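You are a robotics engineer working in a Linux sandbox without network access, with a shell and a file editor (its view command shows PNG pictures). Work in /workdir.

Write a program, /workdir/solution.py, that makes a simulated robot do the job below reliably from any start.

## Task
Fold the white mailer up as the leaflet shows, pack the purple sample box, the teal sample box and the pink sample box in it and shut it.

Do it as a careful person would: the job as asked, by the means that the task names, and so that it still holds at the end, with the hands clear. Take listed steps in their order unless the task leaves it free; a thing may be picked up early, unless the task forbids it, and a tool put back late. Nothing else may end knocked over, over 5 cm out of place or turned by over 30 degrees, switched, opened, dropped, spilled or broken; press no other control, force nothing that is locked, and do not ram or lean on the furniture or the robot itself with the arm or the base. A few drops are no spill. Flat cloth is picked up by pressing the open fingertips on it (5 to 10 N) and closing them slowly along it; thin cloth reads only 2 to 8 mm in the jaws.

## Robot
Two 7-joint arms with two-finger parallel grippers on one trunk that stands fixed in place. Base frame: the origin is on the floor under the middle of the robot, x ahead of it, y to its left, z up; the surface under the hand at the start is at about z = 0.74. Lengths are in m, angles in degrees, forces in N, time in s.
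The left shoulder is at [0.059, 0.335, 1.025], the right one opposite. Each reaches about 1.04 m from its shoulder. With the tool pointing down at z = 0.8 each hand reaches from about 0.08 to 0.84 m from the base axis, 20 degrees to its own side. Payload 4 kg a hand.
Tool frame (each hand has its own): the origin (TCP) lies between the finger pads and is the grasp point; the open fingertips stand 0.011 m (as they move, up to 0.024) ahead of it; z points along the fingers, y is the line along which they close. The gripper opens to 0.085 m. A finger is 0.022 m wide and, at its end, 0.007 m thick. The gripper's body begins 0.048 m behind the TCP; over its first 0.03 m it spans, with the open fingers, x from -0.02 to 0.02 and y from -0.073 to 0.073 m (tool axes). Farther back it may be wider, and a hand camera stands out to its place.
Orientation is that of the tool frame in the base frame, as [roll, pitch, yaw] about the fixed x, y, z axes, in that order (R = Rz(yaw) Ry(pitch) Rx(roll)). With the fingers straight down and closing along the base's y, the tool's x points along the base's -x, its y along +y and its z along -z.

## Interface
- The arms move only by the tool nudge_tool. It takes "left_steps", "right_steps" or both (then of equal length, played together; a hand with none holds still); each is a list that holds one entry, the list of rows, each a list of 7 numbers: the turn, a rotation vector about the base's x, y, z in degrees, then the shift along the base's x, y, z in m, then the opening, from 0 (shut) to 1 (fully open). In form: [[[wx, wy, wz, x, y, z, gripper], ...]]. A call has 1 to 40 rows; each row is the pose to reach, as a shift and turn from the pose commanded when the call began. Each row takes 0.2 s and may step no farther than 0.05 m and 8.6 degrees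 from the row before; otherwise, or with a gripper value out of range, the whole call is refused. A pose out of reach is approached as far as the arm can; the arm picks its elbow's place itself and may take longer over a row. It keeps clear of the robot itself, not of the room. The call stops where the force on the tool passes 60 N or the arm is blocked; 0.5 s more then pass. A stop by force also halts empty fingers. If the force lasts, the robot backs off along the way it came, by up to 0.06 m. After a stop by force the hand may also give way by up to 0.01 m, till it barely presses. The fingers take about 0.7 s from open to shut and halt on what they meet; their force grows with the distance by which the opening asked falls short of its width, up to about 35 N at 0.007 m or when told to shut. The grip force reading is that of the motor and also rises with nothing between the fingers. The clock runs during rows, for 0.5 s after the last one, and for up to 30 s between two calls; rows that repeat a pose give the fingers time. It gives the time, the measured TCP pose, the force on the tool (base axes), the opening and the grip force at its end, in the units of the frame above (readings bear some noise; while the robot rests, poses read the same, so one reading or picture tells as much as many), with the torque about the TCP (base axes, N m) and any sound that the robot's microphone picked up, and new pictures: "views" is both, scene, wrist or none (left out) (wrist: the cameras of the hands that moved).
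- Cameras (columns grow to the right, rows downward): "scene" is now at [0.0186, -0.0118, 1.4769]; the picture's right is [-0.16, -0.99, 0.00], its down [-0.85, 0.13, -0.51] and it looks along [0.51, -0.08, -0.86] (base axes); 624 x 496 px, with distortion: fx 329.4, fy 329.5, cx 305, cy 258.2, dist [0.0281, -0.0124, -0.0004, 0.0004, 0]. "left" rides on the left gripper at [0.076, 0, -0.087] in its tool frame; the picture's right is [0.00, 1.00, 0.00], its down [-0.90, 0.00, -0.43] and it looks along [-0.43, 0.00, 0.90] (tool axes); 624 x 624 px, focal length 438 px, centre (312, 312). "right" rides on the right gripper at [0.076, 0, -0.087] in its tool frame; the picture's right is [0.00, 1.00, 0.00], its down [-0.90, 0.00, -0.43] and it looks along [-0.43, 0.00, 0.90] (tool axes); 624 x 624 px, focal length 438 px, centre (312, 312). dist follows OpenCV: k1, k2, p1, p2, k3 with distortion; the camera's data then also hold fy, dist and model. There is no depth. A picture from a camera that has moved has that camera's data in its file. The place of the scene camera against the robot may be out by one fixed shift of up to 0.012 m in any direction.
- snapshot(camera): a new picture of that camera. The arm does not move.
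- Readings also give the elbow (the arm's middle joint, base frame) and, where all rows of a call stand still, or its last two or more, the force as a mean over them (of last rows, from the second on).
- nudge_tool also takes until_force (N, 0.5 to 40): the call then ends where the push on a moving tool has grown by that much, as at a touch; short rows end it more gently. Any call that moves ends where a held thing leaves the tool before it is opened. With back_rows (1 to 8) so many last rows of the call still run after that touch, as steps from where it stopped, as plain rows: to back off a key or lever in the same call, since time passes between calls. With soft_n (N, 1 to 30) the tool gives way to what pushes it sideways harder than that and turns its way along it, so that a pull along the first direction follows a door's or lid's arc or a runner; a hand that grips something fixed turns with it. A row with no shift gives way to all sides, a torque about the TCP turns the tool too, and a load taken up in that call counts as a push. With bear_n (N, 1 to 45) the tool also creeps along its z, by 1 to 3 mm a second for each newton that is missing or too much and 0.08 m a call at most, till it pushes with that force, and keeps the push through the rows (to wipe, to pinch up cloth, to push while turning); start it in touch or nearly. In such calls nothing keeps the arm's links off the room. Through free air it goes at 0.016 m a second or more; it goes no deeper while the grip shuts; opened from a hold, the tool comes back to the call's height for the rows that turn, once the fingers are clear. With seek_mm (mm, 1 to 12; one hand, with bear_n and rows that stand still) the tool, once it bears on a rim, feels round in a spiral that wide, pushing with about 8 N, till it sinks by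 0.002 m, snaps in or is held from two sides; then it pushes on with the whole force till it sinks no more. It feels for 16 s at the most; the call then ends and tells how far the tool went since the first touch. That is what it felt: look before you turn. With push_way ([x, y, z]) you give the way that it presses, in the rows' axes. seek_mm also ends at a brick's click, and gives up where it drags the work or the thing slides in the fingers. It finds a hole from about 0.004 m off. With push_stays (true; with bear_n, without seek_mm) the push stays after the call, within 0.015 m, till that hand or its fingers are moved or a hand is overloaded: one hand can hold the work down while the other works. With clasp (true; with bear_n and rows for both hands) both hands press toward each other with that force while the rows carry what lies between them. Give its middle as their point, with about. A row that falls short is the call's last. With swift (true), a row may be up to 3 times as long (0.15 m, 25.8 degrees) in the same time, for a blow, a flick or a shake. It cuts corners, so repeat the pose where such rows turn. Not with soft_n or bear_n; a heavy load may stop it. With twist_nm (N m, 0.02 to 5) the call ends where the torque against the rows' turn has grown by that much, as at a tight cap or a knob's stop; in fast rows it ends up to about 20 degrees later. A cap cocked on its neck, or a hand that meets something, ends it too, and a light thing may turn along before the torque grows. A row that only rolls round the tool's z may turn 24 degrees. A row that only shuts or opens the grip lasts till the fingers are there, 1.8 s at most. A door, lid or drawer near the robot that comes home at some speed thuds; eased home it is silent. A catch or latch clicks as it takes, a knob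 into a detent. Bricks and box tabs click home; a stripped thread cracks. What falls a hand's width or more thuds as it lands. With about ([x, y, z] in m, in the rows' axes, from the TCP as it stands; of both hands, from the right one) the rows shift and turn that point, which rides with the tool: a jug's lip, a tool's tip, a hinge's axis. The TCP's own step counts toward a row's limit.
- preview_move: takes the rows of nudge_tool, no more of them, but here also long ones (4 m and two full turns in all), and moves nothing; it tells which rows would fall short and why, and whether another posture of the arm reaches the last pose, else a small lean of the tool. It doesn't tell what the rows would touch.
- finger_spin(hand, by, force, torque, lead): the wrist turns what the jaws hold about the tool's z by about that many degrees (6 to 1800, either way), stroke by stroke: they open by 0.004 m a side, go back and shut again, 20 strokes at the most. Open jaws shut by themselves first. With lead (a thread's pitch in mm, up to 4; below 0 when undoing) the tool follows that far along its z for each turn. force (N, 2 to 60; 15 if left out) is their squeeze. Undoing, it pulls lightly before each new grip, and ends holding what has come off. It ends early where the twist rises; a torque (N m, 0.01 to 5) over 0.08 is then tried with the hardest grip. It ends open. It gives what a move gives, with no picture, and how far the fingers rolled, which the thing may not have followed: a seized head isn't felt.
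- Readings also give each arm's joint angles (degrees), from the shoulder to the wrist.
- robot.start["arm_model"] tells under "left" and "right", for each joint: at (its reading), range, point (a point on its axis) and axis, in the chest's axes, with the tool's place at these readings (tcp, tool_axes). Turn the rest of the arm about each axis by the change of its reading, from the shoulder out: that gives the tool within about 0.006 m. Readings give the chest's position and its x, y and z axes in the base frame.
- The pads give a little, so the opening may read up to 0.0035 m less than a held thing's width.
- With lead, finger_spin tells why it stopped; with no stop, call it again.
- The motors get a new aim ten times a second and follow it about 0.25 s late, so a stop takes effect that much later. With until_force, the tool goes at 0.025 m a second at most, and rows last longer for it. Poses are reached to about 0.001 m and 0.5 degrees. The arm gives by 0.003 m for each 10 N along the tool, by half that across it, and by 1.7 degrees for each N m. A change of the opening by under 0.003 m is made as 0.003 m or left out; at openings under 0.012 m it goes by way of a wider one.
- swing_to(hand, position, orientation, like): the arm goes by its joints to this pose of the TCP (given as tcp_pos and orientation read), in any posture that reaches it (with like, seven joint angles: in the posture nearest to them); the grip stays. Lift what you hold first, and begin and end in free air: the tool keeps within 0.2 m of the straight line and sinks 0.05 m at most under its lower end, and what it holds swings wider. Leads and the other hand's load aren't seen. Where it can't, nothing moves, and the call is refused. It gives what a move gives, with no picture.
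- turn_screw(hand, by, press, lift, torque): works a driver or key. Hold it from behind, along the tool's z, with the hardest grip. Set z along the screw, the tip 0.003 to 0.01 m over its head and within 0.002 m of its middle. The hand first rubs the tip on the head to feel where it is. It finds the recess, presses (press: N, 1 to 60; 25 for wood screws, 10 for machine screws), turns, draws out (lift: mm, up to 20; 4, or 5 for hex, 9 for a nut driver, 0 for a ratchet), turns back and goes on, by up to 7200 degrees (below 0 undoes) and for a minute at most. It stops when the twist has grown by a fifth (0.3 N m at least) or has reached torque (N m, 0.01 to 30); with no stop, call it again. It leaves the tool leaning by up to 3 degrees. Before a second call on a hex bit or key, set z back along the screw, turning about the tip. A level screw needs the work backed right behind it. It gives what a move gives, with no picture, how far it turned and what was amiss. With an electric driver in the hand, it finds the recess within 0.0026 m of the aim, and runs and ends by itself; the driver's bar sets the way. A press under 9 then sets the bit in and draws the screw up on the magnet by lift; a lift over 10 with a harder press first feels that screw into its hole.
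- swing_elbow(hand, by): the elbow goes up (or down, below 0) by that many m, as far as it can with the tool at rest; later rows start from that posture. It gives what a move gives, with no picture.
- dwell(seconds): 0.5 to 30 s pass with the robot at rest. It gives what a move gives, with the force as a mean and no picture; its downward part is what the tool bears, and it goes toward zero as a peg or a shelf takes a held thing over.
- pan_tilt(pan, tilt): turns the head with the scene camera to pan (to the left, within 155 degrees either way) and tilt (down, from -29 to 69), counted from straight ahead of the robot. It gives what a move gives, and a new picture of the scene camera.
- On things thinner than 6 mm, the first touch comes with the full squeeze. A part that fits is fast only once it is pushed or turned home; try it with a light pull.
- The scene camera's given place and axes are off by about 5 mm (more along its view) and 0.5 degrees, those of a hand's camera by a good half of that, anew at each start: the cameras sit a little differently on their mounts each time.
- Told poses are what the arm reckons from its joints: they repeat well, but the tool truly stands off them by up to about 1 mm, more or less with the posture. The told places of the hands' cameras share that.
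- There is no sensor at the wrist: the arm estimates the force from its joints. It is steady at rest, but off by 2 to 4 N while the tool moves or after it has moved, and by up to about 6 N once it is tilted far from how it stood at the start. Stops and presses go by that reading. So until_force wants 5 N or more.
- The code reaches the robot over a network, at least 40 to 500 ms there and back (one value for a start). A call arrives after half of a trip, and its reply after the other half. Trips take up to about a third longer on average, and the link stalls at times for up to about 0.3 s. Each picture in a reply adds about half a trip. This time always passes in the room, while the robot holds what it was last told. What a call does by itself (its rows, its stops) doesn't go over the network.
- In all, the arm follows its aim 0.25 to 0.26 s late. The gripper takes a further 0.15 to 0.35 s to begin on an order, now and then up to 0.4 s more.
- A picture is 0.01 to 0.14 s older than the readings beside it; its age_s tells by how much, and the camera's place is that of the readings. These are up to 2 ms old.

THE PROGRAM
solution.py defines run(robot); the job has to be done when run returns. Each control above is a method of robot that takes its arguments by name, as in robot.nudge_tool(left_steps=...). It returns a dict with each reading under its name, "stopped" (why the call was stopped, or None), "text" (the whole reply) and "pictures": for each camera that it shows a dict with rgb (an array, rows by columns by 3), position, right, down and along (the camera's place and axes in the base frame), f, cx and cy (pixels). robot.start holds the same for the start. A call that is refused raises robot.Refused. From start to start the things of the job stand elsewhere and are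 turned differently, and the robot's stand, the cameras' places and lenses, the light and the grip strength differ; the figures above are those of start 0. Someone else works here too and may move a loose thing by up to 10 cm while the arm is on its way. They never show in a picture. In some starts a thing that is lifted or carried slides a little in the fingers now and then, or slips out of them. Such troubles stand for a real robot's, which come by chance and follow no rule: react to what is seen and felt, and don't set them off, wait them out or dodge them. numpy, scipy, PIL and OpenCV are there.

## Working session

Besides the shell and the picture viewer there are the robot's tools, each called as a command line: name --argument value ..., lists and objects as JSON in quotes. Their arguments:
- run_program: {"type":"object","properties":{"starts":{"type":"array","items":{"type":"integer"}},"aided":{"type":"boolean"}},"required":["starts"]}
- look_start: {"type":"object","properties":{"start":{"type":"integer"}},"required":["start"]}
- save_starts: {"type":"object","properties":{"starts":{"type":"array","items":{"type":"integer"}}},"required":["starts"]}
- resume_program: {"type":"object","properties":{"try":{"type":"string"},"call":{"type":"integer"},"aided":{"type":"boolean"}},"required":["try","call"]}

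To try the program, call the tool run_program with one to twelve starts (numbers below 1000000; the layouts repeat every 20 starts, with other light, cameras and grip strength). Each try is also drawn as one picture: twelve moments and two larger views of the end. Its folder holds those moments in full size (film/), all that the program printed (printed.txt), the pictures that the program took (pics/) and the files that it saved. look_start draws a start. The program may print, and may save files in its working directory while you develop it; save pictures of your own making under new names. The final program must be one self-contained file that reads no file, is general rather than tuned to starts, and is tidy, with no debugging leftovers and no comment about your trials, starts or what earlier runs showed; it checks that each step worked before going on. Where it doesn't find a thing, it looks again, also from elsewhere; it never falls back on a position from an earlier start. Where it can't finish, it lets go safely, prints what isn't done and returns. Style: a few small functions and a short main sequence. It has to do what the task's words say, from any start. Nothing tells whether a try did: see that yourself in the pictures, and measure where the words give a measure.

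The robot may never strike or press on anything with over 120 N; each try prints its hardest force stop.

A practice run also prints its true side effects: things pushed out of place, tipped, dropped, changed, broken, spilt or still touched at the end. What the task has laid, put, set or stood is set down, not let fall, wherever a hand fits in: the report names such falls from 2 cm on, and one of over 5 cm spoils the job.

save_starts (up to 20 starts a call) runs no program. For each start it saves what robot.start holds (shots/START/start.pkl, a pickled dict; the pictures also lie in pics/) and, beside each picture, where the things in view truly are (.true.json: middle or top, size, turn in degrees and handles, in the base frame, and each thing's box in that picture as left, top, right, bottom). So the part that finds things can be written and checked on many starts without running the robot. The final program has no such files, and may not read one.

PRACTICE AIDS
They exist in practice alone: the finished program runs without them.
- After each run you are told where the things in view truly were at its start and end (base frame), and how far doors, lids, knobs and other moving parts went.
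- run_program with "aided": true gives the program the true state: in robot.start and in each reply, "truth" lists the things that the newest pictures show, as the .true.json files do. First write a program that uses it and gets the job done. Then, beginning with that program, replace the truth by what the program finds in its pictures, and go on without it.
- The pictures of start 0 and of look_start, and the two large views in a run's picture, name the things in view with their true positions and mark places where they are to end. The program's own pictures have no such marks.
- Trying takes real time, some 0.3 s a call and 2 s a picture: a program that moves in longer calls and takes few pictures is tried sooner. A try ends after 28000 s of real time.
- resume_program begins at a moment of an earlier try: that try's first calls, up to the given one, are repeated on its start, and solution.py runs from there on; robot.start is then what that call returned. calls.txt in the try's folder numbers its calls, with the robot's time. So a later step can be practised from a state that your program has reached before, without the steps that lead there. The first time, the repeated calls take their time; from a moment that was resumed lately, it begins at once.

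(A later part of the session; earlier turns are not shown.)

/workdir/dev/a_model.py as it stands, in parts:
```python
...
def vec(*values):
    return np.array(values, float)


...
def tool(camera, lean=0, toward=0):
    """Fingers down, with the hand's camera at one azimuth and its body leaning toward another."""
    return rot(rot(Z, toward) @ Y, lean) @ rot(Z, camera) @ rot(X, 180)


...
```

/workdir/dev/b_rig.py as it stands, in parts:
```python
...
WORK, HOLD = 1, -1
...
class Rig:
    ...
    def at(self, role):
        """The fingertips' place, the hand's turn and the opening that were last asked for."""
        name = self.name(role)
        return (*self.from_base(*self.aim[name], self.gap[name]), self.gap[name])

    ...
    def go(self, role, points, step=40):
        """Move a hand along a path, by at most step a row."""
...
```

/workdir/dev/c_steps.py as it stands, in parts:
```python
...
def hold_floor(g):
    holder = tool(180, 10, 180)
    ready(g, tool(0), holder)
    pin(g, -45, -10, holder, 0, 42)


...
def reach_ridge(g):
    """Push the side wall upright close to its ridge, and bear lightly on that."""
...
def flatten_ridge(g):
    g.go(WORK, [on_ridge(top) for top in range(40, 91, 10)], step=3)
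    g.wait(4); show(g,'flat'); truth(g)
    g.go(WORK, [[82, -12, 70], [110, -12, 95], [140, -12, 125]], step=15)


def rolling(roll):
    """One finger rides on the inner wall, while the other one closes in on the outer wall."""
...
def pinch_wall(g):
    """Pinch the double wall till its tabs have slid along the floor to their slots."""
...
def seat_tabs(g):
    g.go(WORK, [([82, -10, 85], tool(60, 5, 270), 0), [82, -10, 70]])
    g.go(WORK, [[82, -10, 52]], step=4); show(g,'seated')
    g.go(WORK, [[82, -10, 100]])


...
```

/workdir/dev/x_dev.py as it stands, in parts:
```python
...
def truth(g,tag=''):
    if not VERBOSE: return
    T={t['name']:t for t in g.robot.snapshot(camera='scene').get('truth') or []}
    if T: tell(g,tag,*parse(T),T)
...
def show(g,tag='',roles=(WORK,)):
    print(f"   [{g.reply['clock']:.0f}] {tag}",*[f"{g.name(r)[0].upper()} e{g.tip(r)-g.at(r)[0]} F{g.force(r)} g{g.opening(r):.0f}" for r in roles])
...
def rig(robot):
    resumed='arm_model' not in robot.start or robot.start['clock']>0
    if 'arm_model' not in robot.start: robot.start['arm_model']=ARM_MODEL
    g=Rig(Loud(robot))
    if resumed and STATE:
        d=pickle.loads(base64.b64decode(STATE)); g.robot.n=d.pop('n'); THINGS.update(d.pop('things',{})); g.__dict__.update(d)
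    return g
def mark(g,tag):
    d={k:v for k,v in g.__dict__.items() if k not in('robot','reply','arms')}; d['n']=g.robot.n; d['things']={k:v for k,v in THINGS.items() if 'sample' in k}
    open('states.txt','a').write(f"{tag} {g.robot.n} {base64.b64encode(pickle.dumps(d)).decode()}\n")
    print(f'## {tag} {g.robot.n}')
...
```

```bash
cd /workdir; cat dev/d_close.py dev/x_dev.py dev/e.py dev/t1.py; cat dev/mk dev/res dev/py
```

```text
# ---------------------------------------------------------------- packing

THICK = 17
SAMPLES = {  # size along the tray's x and y, landing place and height, grip ahead of the middle, lean of the hand
    'purple': ((45, 70), (-15, 16, 0.5), 0, 15),
    'teal': ((50, 50), (19, 26, 6), 5, 15),
    'pink': ((60, 40), (11, -24, 1), 8, 0),
}
GRIP = 6


def grips(name, middle, yaw):
    """The ways to take a sample: the fingertips' place and the hand's turn."""
    size, _, ahead, lean = SAMPLES[name]
    for turn in range(0, 360, 90 if size[0] == size[1] else 180):
        camera = yaw + turn + 270
        yield vec(*middle[:2], GRIP) + ahead * rot(Z, camera) @ X, tool(camera, lean, camera)


def awkwardness(g, tip, hand):
    """A grip is better if it is within reach, leaves the wrist unwound and keeps off the lid and the leaflet."""
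    place, eased = g.to_base(WORK, tip, hand, 0)
    tilt = np.linalg.norm(rotvec(g.from_base(place, eased, 0)[1] @ hand.T))
    wound = abs(g.arms[g.name(WORK)].inverse(place, eased, 25)[6])
    body = tip + [(100, 0, -113), (100, 0, -150), (-57, 0, -113), (0, 73, -70), (0, -73, -70), (80, 0, -190)] @ hand.T
    room = np.linalg.norm(np.maximum(abs(body) - (135, 62, 235), 0), axis=1).min()
    return tilt + max(0, wound - 150) + max(0, 45 - room) + 4 * eased[0, 0]


def pack(g, name):
    size, target, ahead, lean = SAMPLES[name]
    g.side = 1
    g.side = 1 if find_sample(g, name)[0][0] > 0 else -1
    ready(g, tool(90), tool(90))
    middle, yaw = find_sample(g, name)
    tip, hand = min(grips(name, middle, yaw), key=lambda grip: awkwardness(g, *grip))
    print(name, middle, round(yaw), [round(awkwardness(g,*q)) for q in grips(name, middle, yaw)])
    g.swing(WORK, [*tip[:2], 180], hand); joints(g)
    for height in (150, 60):
        g.go(WORK, [(tip + height * Z, hand, 85)]); record(g,f'{name}{height}',[g.name(WORK)])
        middle, yaw = find_sample(g, name)
        tip, hand = max(grips(name, middle, yaw), key=lambda grip: grip[1][:, 0] @ hand[:, 0])
    g.go(WORK, [(tip + 60 * Z, hand, min(85, size[0] + 30)), tip + 15 * Z])
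    g.go(WORK, [tip], step=8)
    g.go(WORK, [(tip, hand, size[0] - 10)], step=8); show(g,'gripped'); record(g,name+'gripped',[g.name(WORK)])
    g.go(WORK, [tip + 30 * Z, tip + 150 * Z]); show(g,'lifted')
    hand = tool(270, lean, 270)
    tip = vec(target[0] * g.side, target[1] - ahead, CARD + GRIP + target[2])
    g.swing(WORK, [210, -40, 150], hand); joints(g)
    g.go(WORK, [[tip[0], -40, 120]]); show(g,'carried'); record(g,name+'carried',[g.name(WORK)])
    g.go(WORK, [tip + vec(0, -8, 85), tip + vec(0, -3, 25)])
    g.go(WORK, [tip], step=5); show(g,'down')
    g.go(WORK, [(tip, hand, size[0] + 4)])
    if name == 'purple':
        g.go(WORK, [tip + 22 * Z, (vec(22 * g.side, tip[1], 35), hand, 0), [22 * g.side, tip[1], 15.5]], step=10)
        g.go(WORK, [[-11 * g.side, tip[1], 15.5]], step=4)
        g.go(WORK, [[-3 * g.side, tip[1], 18]])
    g.go(WORK, [g.at(WORK)[0] + vec(0, -6, 60), [0, -30, 150]]); record(g,name+'placed',[g.name(WORK)])
    g.go(WORK, [([100, -30, 200], tool(235))])
    look(g, {}); inside(g); mark(g,name)


# ---------------------------------------------------------------- shutting

def steady(g, hand):
    """Keep the tray from sliding: the holding hand bears on the far ridge, clear of the lid's way."""
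    holder = tool(180, 25, 180)
    ready(g, hand, holder)
    g.go(HOLD, [([-110, -20, 110], holder, 40), [-93, -20, 72]])
    g.go(HOLD, [[-93, -20, 47]], step=6); show(g,'steady',(HOLD,))


def behind_wing(bend):
    hand = blend(bend, [(0, 0, 18, 0), (60, 0, 20, -3), (110, 10, 14, -14), (160, 20, 5, -30)])
    bends = {'back': 89, 'lid': 10 * np.cos(np.radians(bend)), 'right wing': bend}
    return against('right wing', bends, (121, 172), hand), hand


def fold_wing(g):
    tip, hand = behind_wing(-25)
    steady(g, hand)
    g.go(WORK, [tip + vec(70, 0, 50), tip + 35 * X, tip] + [behind_wing(bend) for bend in range(-15, 166, 9)])
    g.wait(4)
    g.go(WORK, [behind_wing(bend) for bend in range(160, 109, -10)] + [behind_wing(110)[0] - 25 * Y, [110, -50, 150]])


def on_flap(lid, tuck, spot):
    """The fingertips bear on the tuck flap: on its edge while it points up, else with a corner on its face."""
    bends = {'back': 90, 'lid': lid, 'tuck': tuck}
    if lid + tuck < 90:
        return spot_on('tuck', bends, 0, 288) + 3 * Y
    return spot_on('tuck', bends, 0, spot) - 11 * Y


def crease_flap(g):
    """Bow the upright lid forward by the flap's edge, and press along the lid till the flap buckles over."""
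    steady(g, tool(90))
    top = on_flap(g.bend('back') + g.bend('lid') - 90, g.bend('tuck'), 274)
    g.go(WORK, [[200, 40, 270], top + 35 * Z, top + 6 * Z])
    g.go(WORK, [top - 4 * Z], step=3); show(g,'edge')
    path = [(4, 2, 4), (8, 5, 4), (9, 15, 4), (10, 25, 4), (11, 40, 2), (12, 60, 2), (12, 76, 2), (12, 88, 2), (10, 106, 2)]
    g.go(WORK, [on_flap(lid, tuck, 274) - depth * Z for lid, tuck, depth in path if tuck > g.bend('tuck')], step=4)
    g.wait(4)
    g.go(WORK, [on_flap(10, tuck, 274) for tuck in (95, 80)] + [[0, -20, 245]], step=10)


def on_lid(lid):
    return against('lid', {'back': 90, 'lid': lid}, (0, np.interp(lid, [20, 80], [212, 208])), tool(90))


def crease_lid(g):
    steady(g, tool(90))
    arc = [on_lid(lid) for lid in np.linspace(g.bend('lid') - 12, 86, 20)]
    g.go(WORK, [[200, 40, 250], [*arc[0][:2], 245]] + arc)
    g.wait(4); show(g,'lid down')
    g.go(WORK, [on_lid(lid) for lid in range(80, 44, -5)] + [on_lid(45) + 35 * Z])


def tuck_in(g):
    """Push the flap back under the lid till its edge is past the front wall, and draw it down behind that."""
    steady(g, tool(90))
    first = on_flap(g.bend('lid'), g.bend('tuck'), 268)
    path = [(60, 72), (60, 85), (58, 98), (55, 106), (54, 114), (59, 114), (65, 113), (70, 108)]
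    g.go(WORK, [first + vec(120, 0, 65), first + 45 * Z, first + 5 * Z])
    g.go(WORK, [first] + [on_flap(*bends, 268) for bends in path], step=5); show(g,'in')
    g.go(WORK, [g.at(WORK)[0] + vec(0, -15, 3), [0, -80, 160]], step=10)


def press_lid(g):
    ready(g, tool(90), tool(90))
    g.go(WORK, [[0, -20, 170], on_lid(60) + 10 * Z])
    g.go(WORK, [on_lid(lid) for lid in range(60, 91, 5)] + [on_lid(90) - 4 * Z], step=5)
    g.wait(4); show(g,'pressed')
    g.go(WORK, [on_lid(90) + 60 * Z])


def shut(g):
    for g.side in (-1, 1):
        until(g, lambda: g.bend('right wing') > 89, fold_wing, right_wing=97)
    g.side = nearer_side(g, 0, 0)
    until(g, lambda: g.bend('tuck') > 50, crease_flap, tuck=61, lid=4)
    until(g, lambda: g.bend('lid') > 42, crease_lid, lid=50)
    until(g, lambda: g.bend('tuck') > 85, tuck_in, lid=72, tuck=101)
    until(g, lambda: g.bend('lid') > 87, press_lid, lid=91, tuck=89)

# ---- development aids
import pickle,base64
np.set_printoptions(precision=1,suppress=True,linewidth=200)
TN={'front wall':'front','back wall':'back','tuck flap':'tuck'}
def tname(n):
    n=n[13:]; return TN.get(n,n.replace(' wall top',' top').replace(' wall','').replace('lid wing','wing'))
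def abbr(n): return ''.join(w[0] for w in n.split()).upper() if ' ' in n else n
THINGS={}; VERBOSE=False
def parse(T):
    B={tname(n):t['now'] for n,t in T.items() if n.startswith('white mailer ') and 'now' in t}
    m=T.get('white mailer'); new=None
    if m:
        for n,t in T.items():
            if n.endswith(' ear') and n.split()[-2] not in B:
                a=np.array(t['axis']); a=a*np.sign(a[2]) if abs(a[2])>.3 else None
                if a is not None: B[n.split()[-2]]=np.degrees(np.arctan2(a[2],a@rot(Z,m['yaw'])[:,1]*(1 if 'back' in n else -1)))
        new=vec(m['centre'][0]*1000,m['centre'][1]*1000,m['yaw'])
    for side in HANDS.values():
        t=T.get(f'white mailer {side} wall top'); u=T.get(f'white mailer {side} inner wall')
        if side+' outer' not in B and m and (t or u):
            q=rot(Z,-m['yaw'])@(np.array((t or u)['pivot'])-m['centre'])*1000
            if not t: q-=7*vec(np.sign(q[0])*np.cos(np.radians(50+B.get(side+' top',40))),0,np.sin(np.radians(50+B.get(side+' top',40))))*(q[2]<58)+vec(-6.9*np.sign(q[0]),0,0)*(q[2]>=58)
            B[side+' outer']=np.degrees(np.arctan2(q[2],abs(q[0])-88.2))
    P=[(np.array(T['white mailer '+n]['pivot'][:2])*1000,q) for n,q in (('left outer wall',(-88.3,0)),('right outer wall',(88.3,0)),('front wall',(0,-56.5)),('back wall',(0,56.4))) if 'white mailer '+n in T]
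    ax=[np.degrees(np.arctan2(*(np.array(T['white mailer '+n]['axis'][:2])[::-1])))+d for n,d in (('left outer wall',-90),('right outer wall',90),('front wall',180),('back wall',0)) if 'white mailer '+n in T]
    if m:
        P+=[(new[:2].copy(),(0,0))]
        if ax: new[2]+=np.clip(np.mean([(a-new[2]+180)%360-180 for a in ax]),-.5,.5)*0.6
    elif ax: new=vec(0,0,np.mean([(a+270)%360-360+90 for a in ax])-0)
    if new is not None: new[:2]=np.mean([p-rot(Z,new[2])[:2,:2]@q for p,q in P],0)
    return new,B
def tell(g,tag,new,B,T):
    old=g.__dict__.setdefault('told',{}); m=T.get('white mailer',{})
    print('  T',tag,new,f"t{m.get('tilt')}" if m.get('tilt') else '',' '.join(f"{abbr(n)}={v:.0f}" for n,v in sorted(B.items()) if abs(v-old.get(n,0))>1.5)); old.update({n:v for n,v in B.items() if abs(v-old.get(n,0))>1.5})
def truth(g,tag=''):
    if not VERBOSE: return
    T={t['name']:t for t in g.robot.snapshot(camera='scene').get('truth') or []}
    if T: tell(g,tag,*parse(T),T)
def record(g,tag,cams,extra=None):
    T={}; P={}
    for c in cams:
        r=g.robot.snapshot(camera=c); P[c]=dict(r['pictures'][c]); P[c]['rgb']=cv2.imencode('.png',np.ascontiguousarray(P[c]['rgb']))[1]
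        T.update({t['name']:t for t in r.get('truth') or []})
    THINGS.update(T)
    pickle.dump(dict(tag=tag,pictures=P,truth=T,pose=g.pose,bends=dict(g.bends),side=g.side,extra=extra,hands={h:g.reading(h) for h in HANDS.values()}),open(f'rec_{g.robot.n:04d}.pkl','wb'))
    return T
def look(g,expected,camera=235):
    park(g,WORK,tool(camera)); park(g,HOLD)
    g.go(WORK,[[180,-10,280],([25,0,300],tool(camera),85)])
    T=record(g,'look',['scene',g.name(WORK)],expected); new,B=parse(T); tell(g,f"look {g.reply['clock']:.0f}s",new,B,T)
    g.bends.update(expected); g.bends.update(B)
    if new is not None: g.pose=new
def find_sample(g, name):
    t=THINGS[name+' sample box']
    turn, origin = g.frame()
    long = turn.T @ rot(Z, t['yaw'])[:,0]
    size = SAMPLES[name][0]
    return turn.T @ (np.array(t['centre'])*1000 - origin), np.degrees(np.arctan2(long[1], long[0])) + (90 if size[1] > size[0] else 0)
def inside(g):
    o=''
    for n in SAMPLES:
        t=THINGS.get(n+' sample box')
        if t:
            q=rot(Z,-g.pose[2])@(np.array(t['centre'])*1000-vec(*g.pose[:2],740))
            if abs(q[0])<100 and abs(q[1])<70: o+=f" {n} {q} {round((t['yaw']-g.pose[2]+90)%180-90)} t{t['tilt']}"
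    print('  IN',o)
def show(g,tag='',roles=(WORK,)):
    print(f"   [{g.reply['clock']:.0f}] {tag}",*[f"{g.name(r)[0].upper()} e{g.tip(r)-g.at(r)[0]} F{g.force(r)} g{g.opening(r):.0f}" for r in roles])
def joints(g): print('   q',np.round(g.reply[g.name(WORK)+'_joint angles']).astype(int))
class Loud:
    def __init__(s,r): s.r=r; s.start=r.start; s.Refused=r.Refused; s.n=0
    def __getattr__(s,k):
        def f(**a):
            r=getattr(s.r,k)(**a); s.n+=1
            extra=[l for l in r['text'].split('\n') if l.strip() and not l.startswith(('clock','left_','right_','chest','head','left joints','right joints','left joint','right joint')) and 'swing' not in l[:12]]
            if extra and k not in('snapshot','preview_move'): print(f'   ! {s.n} {k}',' | '.join(extra).replace('the commanded pose is now the measured one','RESET').replace('the held thing left the tool','LEFT').replace('approached as far as the arm can','')[:200])
            return r
        return f
def rig(robot):
    resumed='arm_model' not in robot.start or robot.start['clock']>0
    if 'arm_model' not in robot.start: robot.start['arm_model']=ARM_MODEL
    g=Rig(Loud(robot))
    if resumed and STATE:
        d=pickle.loads(base64.b64decode(STATE)); g.robot.n=d.pop('n'); THINGS.update(d.pop('things',{})); g.__dict__.update(d)
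    return g
def mark(g,tag):
    d={k:v for k,v in g.__dict__.items() if k not in('robot','reply','arms')}; d['n']=g.robot.n; d['things']={k:v for k,v in THINGS.items() if 'sample' in k}
    open('states.txt','a').write(f"{tag} {g.robot.n} {base64.b64encode(pickle.dumps(d)).decode()}\n")
    print(f'## {tag} {g.robot.n}')
ARM_MODEL={'left': {'at': [-6.16, 29.62, -39.26, 81.16, 18.81, 75.91, 145.96], 'range': [[-175.0, 175.0], [-126.0, 126.0], [-175.0, 175.0], [2.0, 145.0], [-175.0, 175.0], [-117.0, 117.0], [-175.0, 175.0]], 'point': [[0.06, 0.33, -0.1284], [0.0594, 0.3353, 0.0], [0.1621, 0.3528, 0.1829], [0.2625, 0.3587, 0.3678], [0.4271, 0.2404, 0.3188], [0.5122, 0.1828, 0.2929], [0.5119, 0.1828, 0.1255]], 'axis': [[0.0, 0.0, -1.0], [-0.1073, 0.9942, 0.0], [0.4914, 0.053, 0.8693], [0.464, 0.8288, -0.3128], [0.8038, -0.5423, -0.2445], [0.5593, 0.829, -0.0001], [-0.001, 0.0006, -1.0]], 'slides': [False, False, False, False, False, False, False], 'tcp': [0.5118, 0.1828, -0.0166], 'tool_axes': [[-1.0, -0.0006, 0.001], [-0.0006, 1.0, 0.0006], [-0.001, 0.0006, -1.0]]}, 'right': {'at': [-14.08, 31.9, -50.1, 84.35, 24.77, 75.3, 141.96], 'range': [[-175.0, 175.0], [-126.0, 126.0], [-175.0, 175.0], [2.0, 145.0], [-175.0, 175.0], [-117.0, 117.0], [-175.0, 175.0]], 'point': [[0.06, -0.33, -0.1284], [0.0587, -0.3352, 0.0], [0.165, -0.3684, 0.1786], [0.2698, -0.3905, 0.3598], [0.4256, -0.2613, 0.3095], [0.5061, -0.198, 0.2826], [0.506, -0.1978, 0.1151]], 'axis': [[0.0, 0.0, 1.0], [0.2432, 0.97, 0.0], [-0.5126, 0.1285, -0.8489], [-0.4757, 0.7806, 0.4054], [-0.7618, -0.596, 0.2538], [-0.6162, 0.7876, 0.0003], [0.0001, -0.0002, 1.0]], 'slides': [False, False, False, False, False, False, False], 'tcp': [0.506, -0.1978, -0.0269], 'tool_axes': [[-1.0, 0.0, 0.0001], [0.0, 1.0, 0.0002], [-0.0001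, 0.0002, -1.0]]}}
VERBOSE=True
def survey(g):
    g.pose=vec(400,0,-90)
    for role in (WORK,HOLD):
        tip,hand,gap=g.at(role); g.go(role,[[*tip[:2],max(tip[2],290)]])
    for role in (WORK,HOLD): g.swing(role,[role*300,-10,300],tool(90))
    T=record(g,'first',['scene']); g.pose=parse(T)[0]
    for g.side in (1,-1):
        look(g,{},55); look(g,{})
def run(robot):
    g=rig(robot)
    try:
        if not g.robot.n: survey(g); mark(g,'survey')
        fold_tray(g); print('DONE')
    except (Failed,robot.Refused) as why: print('NOT DONE',why)
    ready(g,tool(90),tool(90))
VERBOSE=True
def run(robot):
    g=rig(robot)
    hold_floor(g); reach_ridge(g); square_ends(g); mark(g,'squared')
    flatten_ridge(g); truth(g,'creased'); mark(g,'creased')
    tip, hand, gap = rolling(72)
    g.go(WORK, [(tip + vec(10, 0, 40), hand, gap)] + [rolling(roll) for roll in range(72, 181, 3)]); show(g,'180'); truth(g); mark(g,'rolled')
    tip, hand, _ = rolling(180)
    for _ in range(4):
        g.go(WORK, [(tip, hand, 0)]); show(g,'shut'); truth(g)
        if g.opening(WORK)<11.5: break
        g.go(WORK, [(tip, hand, 16)])
    for d in (5,10,15):
        g.go(WORK,[tip-d*Z],step=3); show(g,f'down{d}'); truth(g)
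    g.go(WORK,[(tip-5*Z,hand,45)]); truth(g,'open')
#!/bin/sh
cd /workdir; cat dev/a_model.py dev/b_rig.py dev/c_steps.py dev/d_close.py dev/x_dev.py dev/state.py "$@" > solution.py; python3 -c "import solution"
#!/bin/sh
# dev/res RUNDIR TAG [N]: embed the state saved at that mark
cd /workdir; grep "^$2 $3" runs/$1/states.txt | tail -1 | awk '{print "STATE=\"" $3 "\""}' > dev/state.py; grep "^$2 $3" runs/$1/states.txt | tail -1 | cut -d' ' -f1,2
#!/bin/sh
cd /workdir; (echo "import sys; sys.path.insert(0,'/workdir/dev')"; cat) > /tmp/_c.py; python3 /tmp/_c.py
```

```bash
cd /workdir; cat runs/054_start0/printed.txt | cut -c1-220; echo; grep -n "over\|flat" runs/053_start*/printed.txt | cut -c1-200 | head -30; ls runs | tail -22 | tr '\n' ' '
```

```text
   [701] ridge R e[-1.  -0.3  3.7] F[2.2 2.2 6.2] g0
   [713] closed L e[0.4 2.5 5.2] F[-0.7  1.1  7.6] g51
  T  [ 361.   -16.3 -108.8]  back=89 front=92 RBE=90 RFE=92 RI=68 RO=90 RT=22
## squared 219
   [720] flat R e[ 3.   0.1 16.7] F[12.8 -1.2 39.2] g0
  T  [ 361.3  -15.7 -108.8]  RFE=90 RI=34 RT=72
  T creased [ 361.4  -15.9 -108.8]  lid=-4 RI=37 RO=52 RT=40
## creased 224
   ! 225 nudge_tool stopped in row 40 (right hand): LEFT; RESET
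   [736] 180 R e[0.1 0.1 0.1] F[-0.7  1.4 -0.7] g10
  T  [ 360.6  -16.3 -108.8]  back=83 front=90 LBE=84 RI=118 RO=90 RT=61
## rolled 227
   [738] shut R e[ 0.2 -0.   0.3] F[ 0.9  1.  -0.6] g9
  T  [ 360.6  -16.3 -108.8]  
   [739] down5 R e[0.2 0.1 5.2] F[ 3.3  0.8 13.2] g9
  T  [ 360.6  -16.3 -108.8]  
   [740] down10 R e[ 0.2  0.  10.2] F[ 5.7 -0.2 28.8] g9
  T  [ 360.6  -16.3 -108.8]  
   [742] down15 R e[ 0.1  0.  12.5] F[ 7.7  0.4 37.1] g9
  T  [ 360.6  -16.  -108.8]  
  T open [ 360.4  -16.3 -108.8]  RI=104 RO=89 RT=54

runs/053_start0/printed.txt:9:   [130] over R e[-0.2 -3.5  3.5] F[ 2.8 -6.8  7.5] g0
runs/053_start0/printed.txt:17:   [272] over R e[ 0.7 -0.4  0.4] F[-2.5  2.4  0.9] g0
runs/053_start0/printed.txt:41:   [563] over R e[0.2 0.5 0.2] F[ 0.4  1.7 -0.4] g0
runs/053_start0/printed.txt:53:   [719] flat R e[ 3.5 -0.2 16.5] F[15.2 -1.2 41.3] g0
runs/053_start0/printed.txt:64:   [816] flat R e[ 0.2  0.5 13.9] F[ 8.1 -0.1 31.8] g0
runs/053_start2/printed.txt:9:   [145] over L e[0.8 0.2 1. ] F[-1.  -1.   1.2] g0
runs/053_start2/printed.txt:14:   [227] over L e[-0.4 -2.8  2.5] F[ 0.6 -5.2  4.1] g0
037_start19 038_start19 039_start19 040_start19 041_start19 042_start19 043_start19 044_start19 045_start19 046_start19 047_start19 048_start19 049_start19 050_start19 051_start19 052_start0 052_start18 052_start2 052_start4 053_start0 053_start2 054_start0 
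```

```bash
cd /workdir; for r in 044 045 046; do echo == $r; cat runs/${r}_start19/printed.txt | cut -c1-200 | head -50; done
```

```text
== 044
  T start [510.6  63.  -92.2] z741 t0 back=76.6 front=74.7 LBE=86 LFE=87 RI=29 RO=50
[275s] ridge R tip[ 82.8 -11.4  72.2] err[-0.4  0.6  3.6] F[-0.  -2.4  5.5] g0.0
  T  [510.6  63.  -92.2] z741 t0 back=76.5 front=74.7 LBE=86 LFE=87 RBE=98 RFE=97 RI=70 RO=92 RT=16
## ridge: call 119
  T above [510.7  63.  -92.2] z741 t0 back=76.6 front=74.8 LBE=86 LFE=87 RBE=99 RFE=98 RI=70 RO=92 RT=16
[280s] down L tip[-87.6   1.3  64.6] err[0.4 1.3 4.6] F[-2.4 -0.6  8.3] g86.1
  T  [510.7  63.  -92.2] z741 t0 back=76.1 front=76.6 LBE=87 LFE=87 RBE=99 RFE=99 RI=70 RO=92 RT=16
[282s] closed L tip[-87.9   1.3  60.9] err[0.1 1.3 4.5] F[-2.5 -0.6  8.1] g61.6
  T  [510.7  63.  -92.2] z741 t0 back=87.1 front=88.3 LBE=86 LFE=87 RBE=96 RFE=95 RI=70 RO=91 RT=18
## walls: call 128
[290s] flat R tip[ 78.  -10.8  64.8] err[ 1.5  1.2 14.6] F[ 8.9 -7.7 27. ] g0.0
  T  [511.3  63.3 -92.2] z741 t0 back=87.7 front=88.3 LBE=86 LFE=87 RBE=95 RFE=95 RI=40 RO=91 RT=94
  T creased [511.4  63.4 -92.2] z741 t0 back=87.4 front=88.5 LBE=86 LFE=87 lid=-4 RI=40 RO=53 RT=55
## creased: call 135
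[299s] roll 96 R tip[99.9 -9.9 71.2] err[-0.   0.  -0.4] F[ 0.5 -1.9  0.3] g70.4
  T  [511.3  63.3 -92.2] z741 t0 back=87.7 front=88.9 LBE=87 LFE=87 RBE=87 RFE=86 RI=43 RO=58 RT=61
[302s] roll 120 R tip[ 70.7 -10.3  45.1] err[ 0.6  0.3 -0.5] F[-0.2 -2.6 -0.4] g51.2
  T  [511.4  63.5 -92.2] z742 t0 back=87.7 front=88.6 LBE=87 LFE=87 RBE=89 RFE=89 RI=52 RO=81 RT=69
[305s] roll 152 R tip[ 75.3 -11.2  29.5] err[0.4 0.6 0.1] F[ 0.2 -1.   3.1] g29.1
  T  [510.8  63.6 -92.2] z741 t0 back=87.6 front=88.6 LBE=87 LFE=87 RBE=89 RFE=89 RI=61 RO=89 RT=92
[308s] roll 180 R tip[ 81.1 -11.4  28. ] err[-4.   0.6  5.8] F[-2.  -5.3  8.8] g17.6
  T  [510.9  63.5 -92.2] z741 t0 back=87.7 front=88.6 LBE=87 LFE=87 RBE=89 RFE=89 RI=88 RO=89 RT=80
[310s] shut R tip[ 84.7 -11.1  28.3] err[-0.4  0.9  6.2] F[ 1.4 -2.1 14.8] g9.1
  T  [511.4  63.5 -92.2] z741 t0 back=87.7 front=88.6 LBE=86 LFE=87 RBE=90 RFE=90 RI=109 RO=90 RT=71
## shut1: call 151
[313s] eased R tip[ 85.1 -11.8  22.1] err[ 0.   0.2 -0.1] F[-0.8  0.4  0.2] g13.1
  T  [510.9  63.5 -92.2] z741 t0 back=87.7 front=88.7 LBE=86 LFE=86 RBE=90 RFE=90 RI=103 RO=90 RT=76
[315s] shut R tip[ 84.9 -11.8  22.3] err[-0.2  0.2  0.1] F[-2.4 -0.3  0.8] g9.6
  T  [511.1  63.5 -92.2] z742 t0 back=87.7 front=88.7 LBE=86 LFE=86 RBE=90 RFE=90 RI=103 RO=90 RT=77
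[317s] eased R tip[ 85.3 -11.8  22.1] err[ 0.1  0.2 -0.1] F[-1.9  0.   0.3] g13.1
  T  [511.1  63.2 -92.2] z741 t0 back=87.7 front=88.7 LBE=86 LFE=86 RBE=90 RFE=90 RI=102 RO=90 RT=78
  T open [511.   63.2 -92.2] z741 t0 back=87.6 front=88.7 LBE=86 LFE=86 RBE=90 RFE=90 RI=101 RO=90 RT=78
  T up [510.9  63.  -92.2] z741 t0 back=87.6 front=88.9 LBE=86 LFE=86 RBE=90 RFE=90 RI=101 RO=90 RT=78
## rolled: call 166
   ! 168 nudge_tool heard: click, click
[326s] seated R tip[ 80.8 -10.4  64.6] err[-1.2 -0.4 12.6] F[ 0.5 -6.4 23.3] g0.0
  T  [511.   63.  -92.2] z741 t0 back=87.7 front=88.9 LBE=86 LFE=86 RBE=90 RFE=90 RI=86 RO=90 RT=94
## side1: call 171
   ! 172 nudge_tool stopped in row 1 (left hand): the held thing left the tool; the commanded pose is now the measured one
  T free [512.   64.  -92.9] z741 t0 back=87.7 front=88.9 LBE=86 LFE=86 RBE=90 RFE=90 RI=86 RO=90 RT=93
## free1: call 178
== 045
  T start [511.7  64.1 -92.9] z741 t0 back=87.7 front=88.9 LBE=86 LFE=86 RBE=90 RFE=90 RI=86 RO=90 RT=93
  T pinned [512.4  64.  -92.9] z741 t0 back=87.7 front=88.7 LBE=86 LFE=86 RBE=90 RFE=90 RI=86 RO=90 RT=93
[353s] pushed L tip[230.4 -12.    0.5] err[8.4 0.  0.5] F[14.1  0.5  1. ] g0.0 R tip[-44.7 -10.6   4.1] err[ 0.2  0.  18.2] F[ -5.8 -10.8  33.2] g0.0
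[358s] 63 L tip[191.7 -11.8  58.2] err[2.1 0.2 2.3] F[ 5.4 -1.9  5.1] g0.0
  T  [512.6  64.  -92.9] z741 t0 back=87.8 front=88.8 LFE=86 LI=58 LT=10 RBE=90 RFE=90 RI=86 RO=90 RT=93
  T cracked [512.6  64.  -92.9] z741 t0 back=87.8 front=88.8 LI=26 RBE=90 RFE=90 RI=86 RO=90 RT=93
  T outer [513.4  64.6 -92.9] z741 t0 back=87.8 front=88.8 LI=55 LO=90 RBE=90 RFE=90 RI=86 RO=90 RT=93
  T rest [513.4  64.8 -92.9] z741 t0 back=87.8 front=88.8 LI=29 RBE=90 RFE=90 RI=86 RO=90 RT=93
## raised2: call 196
[381s] ridge L tip[ 83.6 -11.6  71.2] err[0.5 0.4 2.6] F[ 2.6 -3.2  6.3] g0.0
  T  [513.8  65.  -92.9] z741 t0 back=87.9 front=88.8 LBE=90 LFE=90 LI=61 LO=90 RBE=90 RFE=90 RI=86 RO=90 RT=93
## ridge: call 199
[389s] flat L tip[ 79.  -11.   64.2] err[ 2.5  1.  14. ] F[ 7.5 -7.6 28.6] g0.0
  T  [514.2  65.  -92.9] z741 t0 back=87.9 front=88.8 LBE=90 LFE=90 LI=32 LO=90 LT=95 RBE=90 RFE=90 RI=86 RO=90 RT=93
  T creased [514.2  65.  -92.9] z741 t0 back=87.9 front=88.8 LI=32 LO=52 LT=55 RBE=90 RI=86 RO=90 RT=93
## creased: call 206
[398s] roll 96 L tip[100.2 -10.4  71.4] err[ 0.3 -0.5 -0.2] F[ 2.  -1.4 -0.4] g70.4
  T  [514.4  65.2 -92.9] z741 t0 back=87.9 front=88.8 LBE=87 LI=36 LO=60 LT=66 RBE=90 RFE=90 RI=86 RO=90 RT=93
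[401s] roll 120 L tip[ 70.1 -10.8  45.6] err[ 0.1 -0.3 -0.1] F[1.7 0.3 0.2] g51.2
  T  [514.6  65.2 -92.9] z741 t0 back=88.2 front=88.8 LBE=89 LI=45 LO=83 LT=73 RBE=90 RFE=90 RI=86 RO=90 RT=93
[404s] roll 152 L tip[ 75.3 -11.1  31. ] err[0.4 0.8 1.5] F[ 2.8 -0.2  3.1] g30.1
  T  [514.8  65.2 -92.9] z741 t0 back=88.3 front=88.8 LBE=90 LFE=90 LI=52 LO=90 LT=98 RBE=90 RFE=90 RI=86 RO=90 RT=93
[407s] roll 180 L tip[ 81.2 -11.1  28.1] err[-3.9  0.9  6. ] F[-2.1 -1.8 10.3] g20.0
  T  [514.8  65.4 -92.9] z741 t0 back=88.3 front=88.9 LBE=89 LFE=89 LI=76 LO=89 LT=89 RBE=90 RI=87 RO=90 RT=93
[409s] shut L tip[ 81.3 -11.1  28.3] err[-3.8  0.9  6.2] F[-2.  -1.8  9.5] g20.0
  T  [514.8  65.4 -92.9] z741 t0 back=88.3 front=88.9 LBE=89 LI=77 LO=89 LT=88 RBE=90 RI=87 RO=90 RT=93
## shut-1: call 222
   ! 223 nudge_tool stopped in row 1 (left hand): the held thing left the tool; the commanded pose is now the measured one
[413s] eased L tip[ 84.4 -10.5  25.3] err[-0.7  1.5  3.2] F[ 1.6 -1.3  6.6] g12.0
  T  [514.6  65.  -92.9] z741 t0 back=88.3 front=88.9 LBE=90 LI=107 LO=90 LT=70 RBE=90 RI=87 RO=90 RT=93
  T open [514.6  65.  -92.9] z741 t0 back=88.3 front=88.9 LBE=90 LI=107 LO=90 LT=70 RBE=90 RI=87 RO=90 RT=93
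  T up [514.6  65.  -92.9] z741 t0 back=88.3 front=88.9 LBE=90 LI=107 LO=90 LT=70 RBE=90 RI=87 RO=90 RT=93
## rolled: call 232
[422s] seated L tip[ 82.1 -10.9  66.6] err[ 0.1 -0.9 14.6] F[ 4.  -8.6 28.5] g0.0
  T  [514.6  65.  -92.9] z741 t0 back=88.3 front=88.9 LBE=90 LI=107 LO=90 LT=70 RBE=90 RFE=90 RI=87 RO=90 RT=93
## side2: call 237
  T free [514.7  65.  -92.9] z741 t0 back=88.3 front=88.9 LBE=90 LI=107 LO=90 LT=70 RBE=90 RFE=90 RI=87 RO=90 RT=93
## free2: call 243
== 046
  T start [514.2  65.  -92.9] z741 t0 back=87.9 front=88.8 LI=32 LO=52 LT=55 RBE=90 RI=86 RO=90 RT=93
[398s] roll 96 L tip[100.  -10.5  71. ] err[ 0.  -0.6 -0.6] F[ 1.4 -1.4  0.2] g70.4
  T  [514.4  65.2 -92.9] z741 t0 back=87.9 front=88.8 LBE=87 LI=36 LO=60 LT=66 RBE=90 RFE=90 RI=86 RO=90 RT=93
[401s] roll 120 L tip[ 70.  -11.   45.2] err[-0.  -0.4 -0.5] F[ 3.  -1.5 -0.1] g52.0
  T  [514.6  65.2 -92.9] z741 t0 back=88.0 front=88.8 LBE=89 LI=44 LO=82 LT=73 RBE=90 RFE=90 RI=86 RO=90 RT=93
[404s] roll 152 L tip[ 75.6 -10.6  35.3] err[0.1 1.3 1.4] F[ 1.2 -0.1  2.9] g28.8
  T  [514.8  65.2 -92.9] z741 t0 back=88.1 front=88.8 LBE=90 LI=52 LO=90 LT=96 RBE=90 RFE=90 RI=86 RO=90 RT=93
[407s] roll 180 L tip[ 81.3 -12.8  32.7] err[-3.8 -0.8  2.5] F[-1.9 -0.4  3.6] g19.2
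  T  [514.8  65.4 -92.9] z741 t0 back=88.1 front=88.9 LBE=89 LI=74 LO=89 LT=90 RBE=90 RI=87 RO=90 RT=93
[409s] shut L tip[ 81.5 -12.6  32.9] err[-3.6 -0.6  2.7] F[-1.4 -0.8  5.1] g19.2
  T  [514.8  65.4 -92.9] z741 t0 back=88.1 front=88.9 LBE=89 LI=75 LO=89 LT=89 RBE=90 RI=87 RO=90 RT=93
[412s] eased L tip[ 82.7 -12.   30. ] err[-2.5  0.  -0.1] F[-1.4 -0.5 -0.6] g17.6
  T  [514.8  65.6 -92.9] z741 t0 back=88.1 front=88.9 LBE=89 LI=87 LO=89 LT=81 RBE=90 RI=87 RO=90 RT=93
[414s] shut L tip[ 86.5 -11.8  31.1] err[1.3 0.2 0.9] F[ 2.2 -0.8  4.4] g9.1
  T  [515.   66.  -92.7] z741 t0 back=88.1 front=88.9 LBE=90 LI=110 LO=90 LT=70 RBE=90 RI=87 RO=90 RT=93
[416s] eased L tip[ 85.4 -12.1  29.5] err[ 0.2 -0.1 -0.7] F[ 2.1 -0.7 -0.3] g16.0
  T  [515.   66.2 -92.7] z741 t0 back=88.1 front=88.9 LBE=90 LI=101 LO=90 LT=78 RBE=90 RI=87 RO=90 RT=93
  T open [515.   66.2 -92.7] z741 t0 back=88.1 front=88.9 LBE=90 LI=101 LO=90 LT=79 RBE=90 RI=87 RO=90 RT=93
  T up [515.2  66.2 -92.7] z741 t0 back=88.1 front=88.9 LBE=90 LI=100 LO=90 LT=79 RBE=90 RI=87 RO=90 RT=93
## rolled: call 238
   ! 240 nudge_tool heard: click, click
[424s] seated L tip[80.8 -9.2 64. ] err[-1.2  0.8 12. ] F[ 2.  -8.  24.3] g0.0
  T  [515.2  66.2 -92.7] z741 t0 back=89.1 front=89.1 LBE=90 LI=86 LO=90 LT=94 RBE=90 RFE=90 RI=87 RO=90 RT=93
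## side2: call 243
  T free [514.9  65.6 -92.7] z741 t0 back=89.4 front=89.2 LBE=90 LI=86 LO=90 LT=93 RBE=90 RFE=90 RI=87 RO=90 RT=93
## free2: call 249
```

```bash
cd /workdir; sed -n 38,80p runs/053_start0/printed.txt | cut -c1-200; cat dev/dry.py | head -60
```

```text
   ! 160 nudge_tool stopped in row 3 (left hand): LEFT; RESET
  T look 530s [ 360.3  -16.  -108. ]  RFE=90
## fold_ears1 165
   [563] over R e[0.2 0.5 0.2] F[ 0.4  1.7 -0.4] g0
  T  [ 360.3  -15.8 -108. ]  back=92 lid=6
   ! 179 nudge_tool stopped in row 3 (left hand): LEFT; RESET
  T look 593s [ 360.3  -16.  -108. ]  back=77 lid=1
## right_back1 184
   [624] pushed R e[ 7.8 -1.3  0.2] F[13.3  5.3 -1.3] g0 L e[ 1.1  0.5 18.7] F[-3.  -8.2 41.8] g0
   [628] 63 R e[ 2.3 -1.5  2.2] F[ 5.4 -0.4  6.3] g0
  T look 670s [ 360.8  -15.8 -108.8]  back=75 RI=28 RO=49
## raise_side1 206
   [700] ridge R e[-1.2 -0.1  3.8] F[2.4 3.7 6.9] g0
   [712] closed L e[-0.3  2.2  4.2] F[-0.4  0.5  8.8] g59
  T  [ 361.   -16.3 -108.8]  back=87 front=92 RBE=95 RFE=96 RI=67 RO=90 RT=23
   [719] flat R e[ 3.5 -0.2 16.5] F[15.2 -1.2 41.3] g0
  T  [ 361.3  -15.7 -108.8]  LBE=87 RBE=90 RFE=90 RI=39 RT=72
   [735] shut R e[-0.1 -0.1  0.3] F[2.2 2.3 4. ] g9
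  T open [ 361.1  -15.6 -109.2]  LFE=92 RI=93 RO=88 RT=60
   [744] seated R e[-2.6  0.1 14.9] F[ 5.  -2.7 36.6] g0
   ! 233 nudge_tool stopped in row 2 (right hand): LEFT; RESET
  T look 771s [ 361.   -16.2 -109.2]  back=76 front=80 LFE=90 lid=-1 RI=61 RO=45 RT=40
## roll_side1 241
   [802] ridge R e[-0.9 -0.4  2.3] F[0.5 0.4 5.4] g0
   [808] closed L e[0.2 1.2 4.1] F[-0.4 -1.9  9.7] g60
  T  [ 361.   -16.3 -109.2]  back=89 front=92 RBE=86 RI=72 RO=54 RT=45
   [816] flat R e[ 0.2  0.5 13.9] F[ 8.1 -0.1 31.8] g0
  T  [ 361.3  -16.3 -109.2]  RBE=117 RFE=114 RI=88 RO=61 RT=30
   [831] shut R e[-8.8  2.   4.8] F[-8.6  6.1  3.3] g61
   [834] shut R e[-7.3  2.3  4.1] F[-8.1  6.5  3.1] g61
   [836] shut R e[-6.   2.7  3.3] F[-6.2  7.6  4.7] g61
   [838] shut R e[-5.5  2.4  3. ] F[-6.1  7.6  5. ] g61
  T open [ 355.7  -25.3 -111.1]  LBE=66 LFE=74 LW=-2 RBE=89 RFE=89 RI=120 RO=81 RT=3
   ! 271 nudge_tool stopped in row 3 (left hand): LEFT; RESET
   [850] seated R e[-0.8 -0.3  1. ] F[-0.1  1.3  1.1] g56
   ! 277 swing_to the right upper arm leant on something, up to 20 N
   ! 278 nudge_tool the right upper arm leant on something, up to 18 N
   ! 279 swing_to the right upper arm leant on something, up to 18 N
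   ! 280 nudge_tool the right upper arm leant on something, up to 17 N | heard: thud
  T look 876s [338.  -74.   48.1]  back=68 front=80 LFE=90 lid=-17 RBE=81 RFE=87 RI=82 RO=48 RT=-1
## roll_side1 282
   ! 285 nudge_tool left hand out of reach, : row 6 (row 6: the arm would meet the other arm; short by 0.025 m and 4.0 degrees)
NOT DONE it found no way there; nothing moved
from chk import *
import solution as S
class Fake:
    class Refused(Exception): pass
    start={'arm_model':ARM_MODEL,'chest position':[0,0,1.0248],'clock':0}
    for h,y in(('left',.18),('right',-.19)): start.update({h+'_tcp_pos':[.5,y,1],h+'_orientation':[180,0,180],h+'_finger_gap':.085})
class Dry(Rig):
    def go(s,role,points,step=40,**o):
        n=s.name(role); arm=s.arms[n]; orig=arm.eased; tilts=[]
        def spy(tip,hand):
            e=orig(tip,hand); tilts.append((np.linalg.norm(rotvec(e@hand.T)),np.linalg.norm(tip-333*hand[:,2]-arm.points[1]))); return e
        arm.eased=spy; rows=s.rows(role,points,step); del arm.eased
        s.ncall+=1
        for i,r in enumerate(rows):
            t=tilts[min(i,len(tilts)-1)]
            s.log.append(dict(tilt=t[0],span=t[1],role=role,call=s.ncall,name=n,pose=(*s.from_base(*r),r[2]),row=r))
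        *s.aim[n],s.gap[n]=rows[-1]
    def swing(s,role,tip,hand,swivel=25): s.aim[s.name(role)]=s.to_base(role,vec(*tip),hand,s.gap[s.name(role)])
    def wait(s,t): pass
    def opening(s,role): return 9
    def force(s,role): return vec(15,-15,40)
    def tip(s,role): return s.at(role)[0]
S.truth=S.show=S.mark=S.joints=lambda *a,**k:None
def make(s,side,shift=0,bends={}):
    p=POSES[s]; g=Dry(Fake()); g.pose=p+np.r_[shift*rot(Z,p[2])[:2,1],0]; g.side=side; g.ncall=0; g.log=[]
    for role in(1,-1): g.swing(role,[230*role,-10,180],tool(90))
    for k,v in bends.items(): g.bends[g.real(k)]=v
    return g
def clear(g,bends,panels,lim=8,role=None):
    W={}
    for i,l in enumerate(g.log):
        if role and l['role']!=role: continue
        tip,hand,gap=l['pose']
        for tag,G in body(gap):
            P=G@hand.T+tip
            for n in panels:
                T,t=placed(n,bends); L=(P-t)@T
                a=-within(PANELS[n][3],L); b=np.abs(L[:,2]-1.5)-1.5
                d=np.where((a>0)&(b>0),np.hypot(a,b),np.maximum(a,b)).min()
                k=('W' if l['role']==1 else 'H',tag,n,l['call'])
                if d<min(lim,W.get(k,(1e9,))[0]): W[k]=(d,tip)
    return W
def tilts(steps,shift=lambda s:0,only=None):
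    print('   ',' '.join(f'{n[:9]:>9}' for n,*_ in steps))
    for s in POSES:
        if only and s not in only: continue
        o=[]
        for n,side,f,b in steps:
            g=make(s,1,shift(s)); g=make(s,side(g) if callable(side) else side,shift(s),b); f(g)
            L=[(l['tilt'],l['span'],l['name'],l['role']) for l in g.log if l['pose'][0][2]<140 or n[:4] in('wing','flap','lid')]
            t=max(L); o.append(f"{t[0]:.0f}{'n' if t[1]<400 else 'f'}{'W' if t[3]==1 else 'H'}" if t[0]>2.5 else '.')
        if set(o)!={'.'}: print(f'{s:3d}',' '.join(f'{x:>9}' for x in o),POSES[s],shift(s))
def brief(W):
    o={}
    for k,v in W.items(): o[k[:3]]=min(o.get(k[:3],(1e9,)),(round(v[0]),k[3],tuple(v[1].round().astype(int).tolist())))
    return '; '.join(f"{a}-{b}-{c} {v[0]}@{v[1]}{v[2]}" for (a,b,c),v in o.items())
```

```bash
cd /workdir; cat > dev/t1.py <<'EOF'
VERBOSE=True
def run(robot):
    g=rig(robot)
    hold_floor(g); reach_ridge(g); mark(g,'ridge')
    hand = tool(180)
    g.go(HOLD, [[*g.at(HOLD)[0][:2], 110], ([-88, 0, 100], hand, 85), [-88, 0, 75]])
    g.go(HOLD, [[-88, 0, 60]], step=4); show(g,'down',(HOLD,)); truth(g)
    g.go(HOLD, [([-88, 0, 60 - 0.7 * i], hand, 85 - 5.5 * i) for i in range(1, 9)]); show(g,'closed',(HOLD,)); truth(g)
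    g.go(HOLD, [([-88, 0, 55], hand, 49.5)]); show(g,'backed',(HOLD,)); truth(g); mark(g,'squared')
    flatten_ridge(g); truth(g,'creased'); mark(g,'creased'); show(g,'',(HOLD,))
    tip, hand, gap = rolling(72)
    g.go(WORK, [(tip + vec(10, 0, 40), hand, gap)] + [rolling(roll) for roll in range(72, 181, 3)]); show(g,'180',(WORK,HOLD)); truth(g); mark(g,'rolled')
    pinch_wall(g); show(g,'',(HOLD,)); seat_tabs(g); truth(g)
EOF
dev/res 053_start0 raise_side1; dev/mk dev/t1.py
```

```text
raise_side1 206
```

resume_program --try "053_start0" --call 206 --aided true

```text
start 0: the program ran to its end; ended at 747 s after 34 calls; force stops 0; side effects: mailer left front ear is still touched; mailer left back ear is still touched; picture: runs/055_start0/film.png
truly, at the start (base frame, m): white mailer middle [0.348, -0.003, 0.741], turned -114.0 degrees; purple sample box middle [0.557, 0.227, 0.748], turned -35.0 degrees; white mailer inside top [0.352, -0.005, 0.743], turned -114.0 degrees; teal sample box middle [0.587, 0.12, 0.748], turned 122.0 degrees; pink sample box middle [0.464, -0.257, 0.748], turned -82.0 degrees; white mailer right lid wing middle [0.466, -0.167, 0.741], turned to 0.0 degrees (shut 90.0, open 0.0); white mailer left inner wall middle [0.426, 0.169, 0.741], turned to 0.0 degrees (shut 90.0, open 0.0); white mailer tuck flap middle [0.583, -0.109, 0.741], turned to -0.0 degrees (shut 90.0, open 0.0); white mailer lid middle [0.507, -0.075, 0.741], turned to -0.0 degrees (shut 90.0, open 0.0); white mailer left wall top middle [0.412, 0.138, 0.741], turned to 0.0 degrees (shut 90.0, open 0.0); white mailer right back ear middle [0.382, -0.139, 0.741], turned to 0.0 degrees (shut 90.0, open 0.0); white mailer left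 back ear middle [0.472, 0.061, 0.741], turned to 0.0 degrees (shut 90.0, open 0.0); white mailer left outer wall middle [0.398, 0.106, 0.741], turned to -0.0 degrees (shut 90.0, open 0.0); white mailer back wall middle [0.429, -0.04, 0.741], turned to -0.0 degrees (shut 90.0, open 0.0); white mailer left lid wing middle [0.549, 0.016, 0.741], turned to 0.0 degrees (shut 90.0, open 0.0); white mailer left front ear middle [0.314, 0.132, 0.741], turned to -0.0 degrees (shut 90.0, open 0.0)
truly, at the end (base frame, m): white mailer middle [0.362, -0.018, 0.741], turned -109.0 degrees; purple sample box middle [0.557, 0.227, 0.748], turned -35.0 degrees; white mailer inside top [0.365, -0.019, 0.743], turned -109.0 degrees; white mailer left back ear middle [0.424, 0.055, 0.774], turned to 81.6 degrees (shut 90.0, open 0.0); white mailer left front ear middle [0.356, 0.075, 0.774], turned to 86.2 degrees (shut 90.0, open 0.0); white mailer right inner wall middle [0.326, -0.122, 0.812], turned to 68.2 degrees (shut 90.0, open 0.0); white mailer left lid wing middle [0.461, 0.054, 0.859], turned to -1.0 degrees (shut 90.0, open 0.0); white mailer left outer wall middle [0.401, 0.096, 0.742], turned to 0.2 degrees (shut 90.0, open 0.0); white mailer right lid wing middle [0.396, -0.136, 0.859], turned to 0.2 degrees (shut 90.0, open 0.0); white mailer right wall top middle [0.319, -0.144, 0.79], turned to 28.8 degrees (shut 90.0, open 0.0); white mailer right front ear middle [0.301, -0.088, 0.774], turned to 87.9 degrees (shut 90.0, open 0.0); white mailer right back ear middle [0.366, -0.113, 0.774], turned to 81.0 degrees (shut 90.0, open 0.0); white mailer left wall top middle [0.412, 0.129, 0.742], turned to -0.3 degrees (shut 90.0, open 0.0); white mailer right outer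 wall middle [0.326, -0.122, 0.764], turned to 45.6 degrees (shut 90.0, open 0.0); white mailer lid middle [0.429, -0.041, 0.859], turned to -1.2 degrees (shut 90.0, open 0.0); white mailer back wall middle [0.418, -0.037, 0.773], turned to 83.6 degrees (shut 90.0, open 0.0)
truly, parts that move: white mailer right lid wing turns from 90 (shut) to 0 (open) degrees: 0 at the start, 0 to 0.2 on the way, 0.2 at the end; white mailer left inner wall turns from 90 (shut) to 0 (open) degrees: 0 at the start, 0 to 0.3 on the way, 0.3 at the end; white mailer tuck flap turns from 90 (shut) to 0 (open) degrees: -0 at the start, -0 to 1 on the way, 1 at the end; white mailer lid turns from 90 (shut) to 0 (open) degrees: -0 at the start, -1.4 to 1.2 on the way, -1.2 at the end; white mailer left wall top turns from 90 (shut) to 0 (open) degrees: 0 at the start, -0.3 to 0 on the way, -0.3 at the end; white mailer right back ear turns from 90 (shut) to 0 (open) degrees: 0 at the start, 0 to 109.9 on the way, 81 at the end; white mailer left back ear turns from 90 (shut) to 0 (open) degrees: 0 at the start, 0 to 86.6 on the way, 81.6 at the end; white mailer left outer wall turns from 90 (shut) to 0 (open) degrees: -0 at the start, -0 to 0.2 on the way, 0.2 at the end
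   [701] ridge R e[-1.   0.5  3.6] F[2.2 1.5 7.4] g0
## ridge 215
   [705] down L e[0.4 1.6 4.3] F[-1.3 -0.8  8.6] g86
  T  [ 361.   -16.3 -108.8]  front=79 RBE=100 RFE=105 RI=67 RO=93 RT=18
   [708] closed L e[0.8 3.2 4.1] F[0.2 1.6 6.1] g42
  T  [ 361.   -16.3 -108.8]  back=91 front=81 RBE=90 RFE=91 RO=90 RT=24
   [710] backed L e[0.6 2.  3.8] F[-0.2  0.3  7.5] g50
  T  [ 362.3  -15.7 -109.2]  back=86 front=80 RI=65
## squared 222
   [718] flat R e[-0.   0.9 15.5] F[ 9.2 -0.8 36.9] g0
  T  [ 362.3  -15.3 -109.2]  front=82 RBE=110 RFE=99 RI=25 RT=81
  T creased [ 362.5  -15.4 -109.2]  lid=-1 RI=34 RO=52 RT=45
## creased 227
   [720]  L e[0.4 1.8 3.3] F[-0.4  0.4  6.5] g50
   ! 228 nudge_tool stopped in row 40 (right hand): LEFT; RESET
   [734] 180 R e[-1.3  0.   0.3] F[-2.   0.9 -0.1] g10 L e[0.5 2.4 5.1] F[-0.7  0.2  4. ] g50
  T  [ 362.1  -15.6 -109.2]  back=84 front=84 RBE=90 RFE=90 RI=120 RO=90 RT=59
## rolled 230
   [735] shut R e[0.1 0.5 0.3] F[-2.   1.5 -1. ] g9
  T open [ 362.1  -16.9 -109.1]  LBE=83 LFE=88 RI=103 RO=88 RT=51
   [740]  L e[0.8 2.4 5.1] F[-0.3  0.3  4. ] g50
   [744] seated R e[-9.1  0.2 15.6] F[-6.9 -1.7 35.8] g0
   ! 238 nudge_tool stopped in row 2 (right hand): LEFT; RESET
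  T  [ 361.7  -17.7 -108.8]  LBE=82 LFE=86 RBE=81 RFE=88 RI=68 RO=46 RT=29
```

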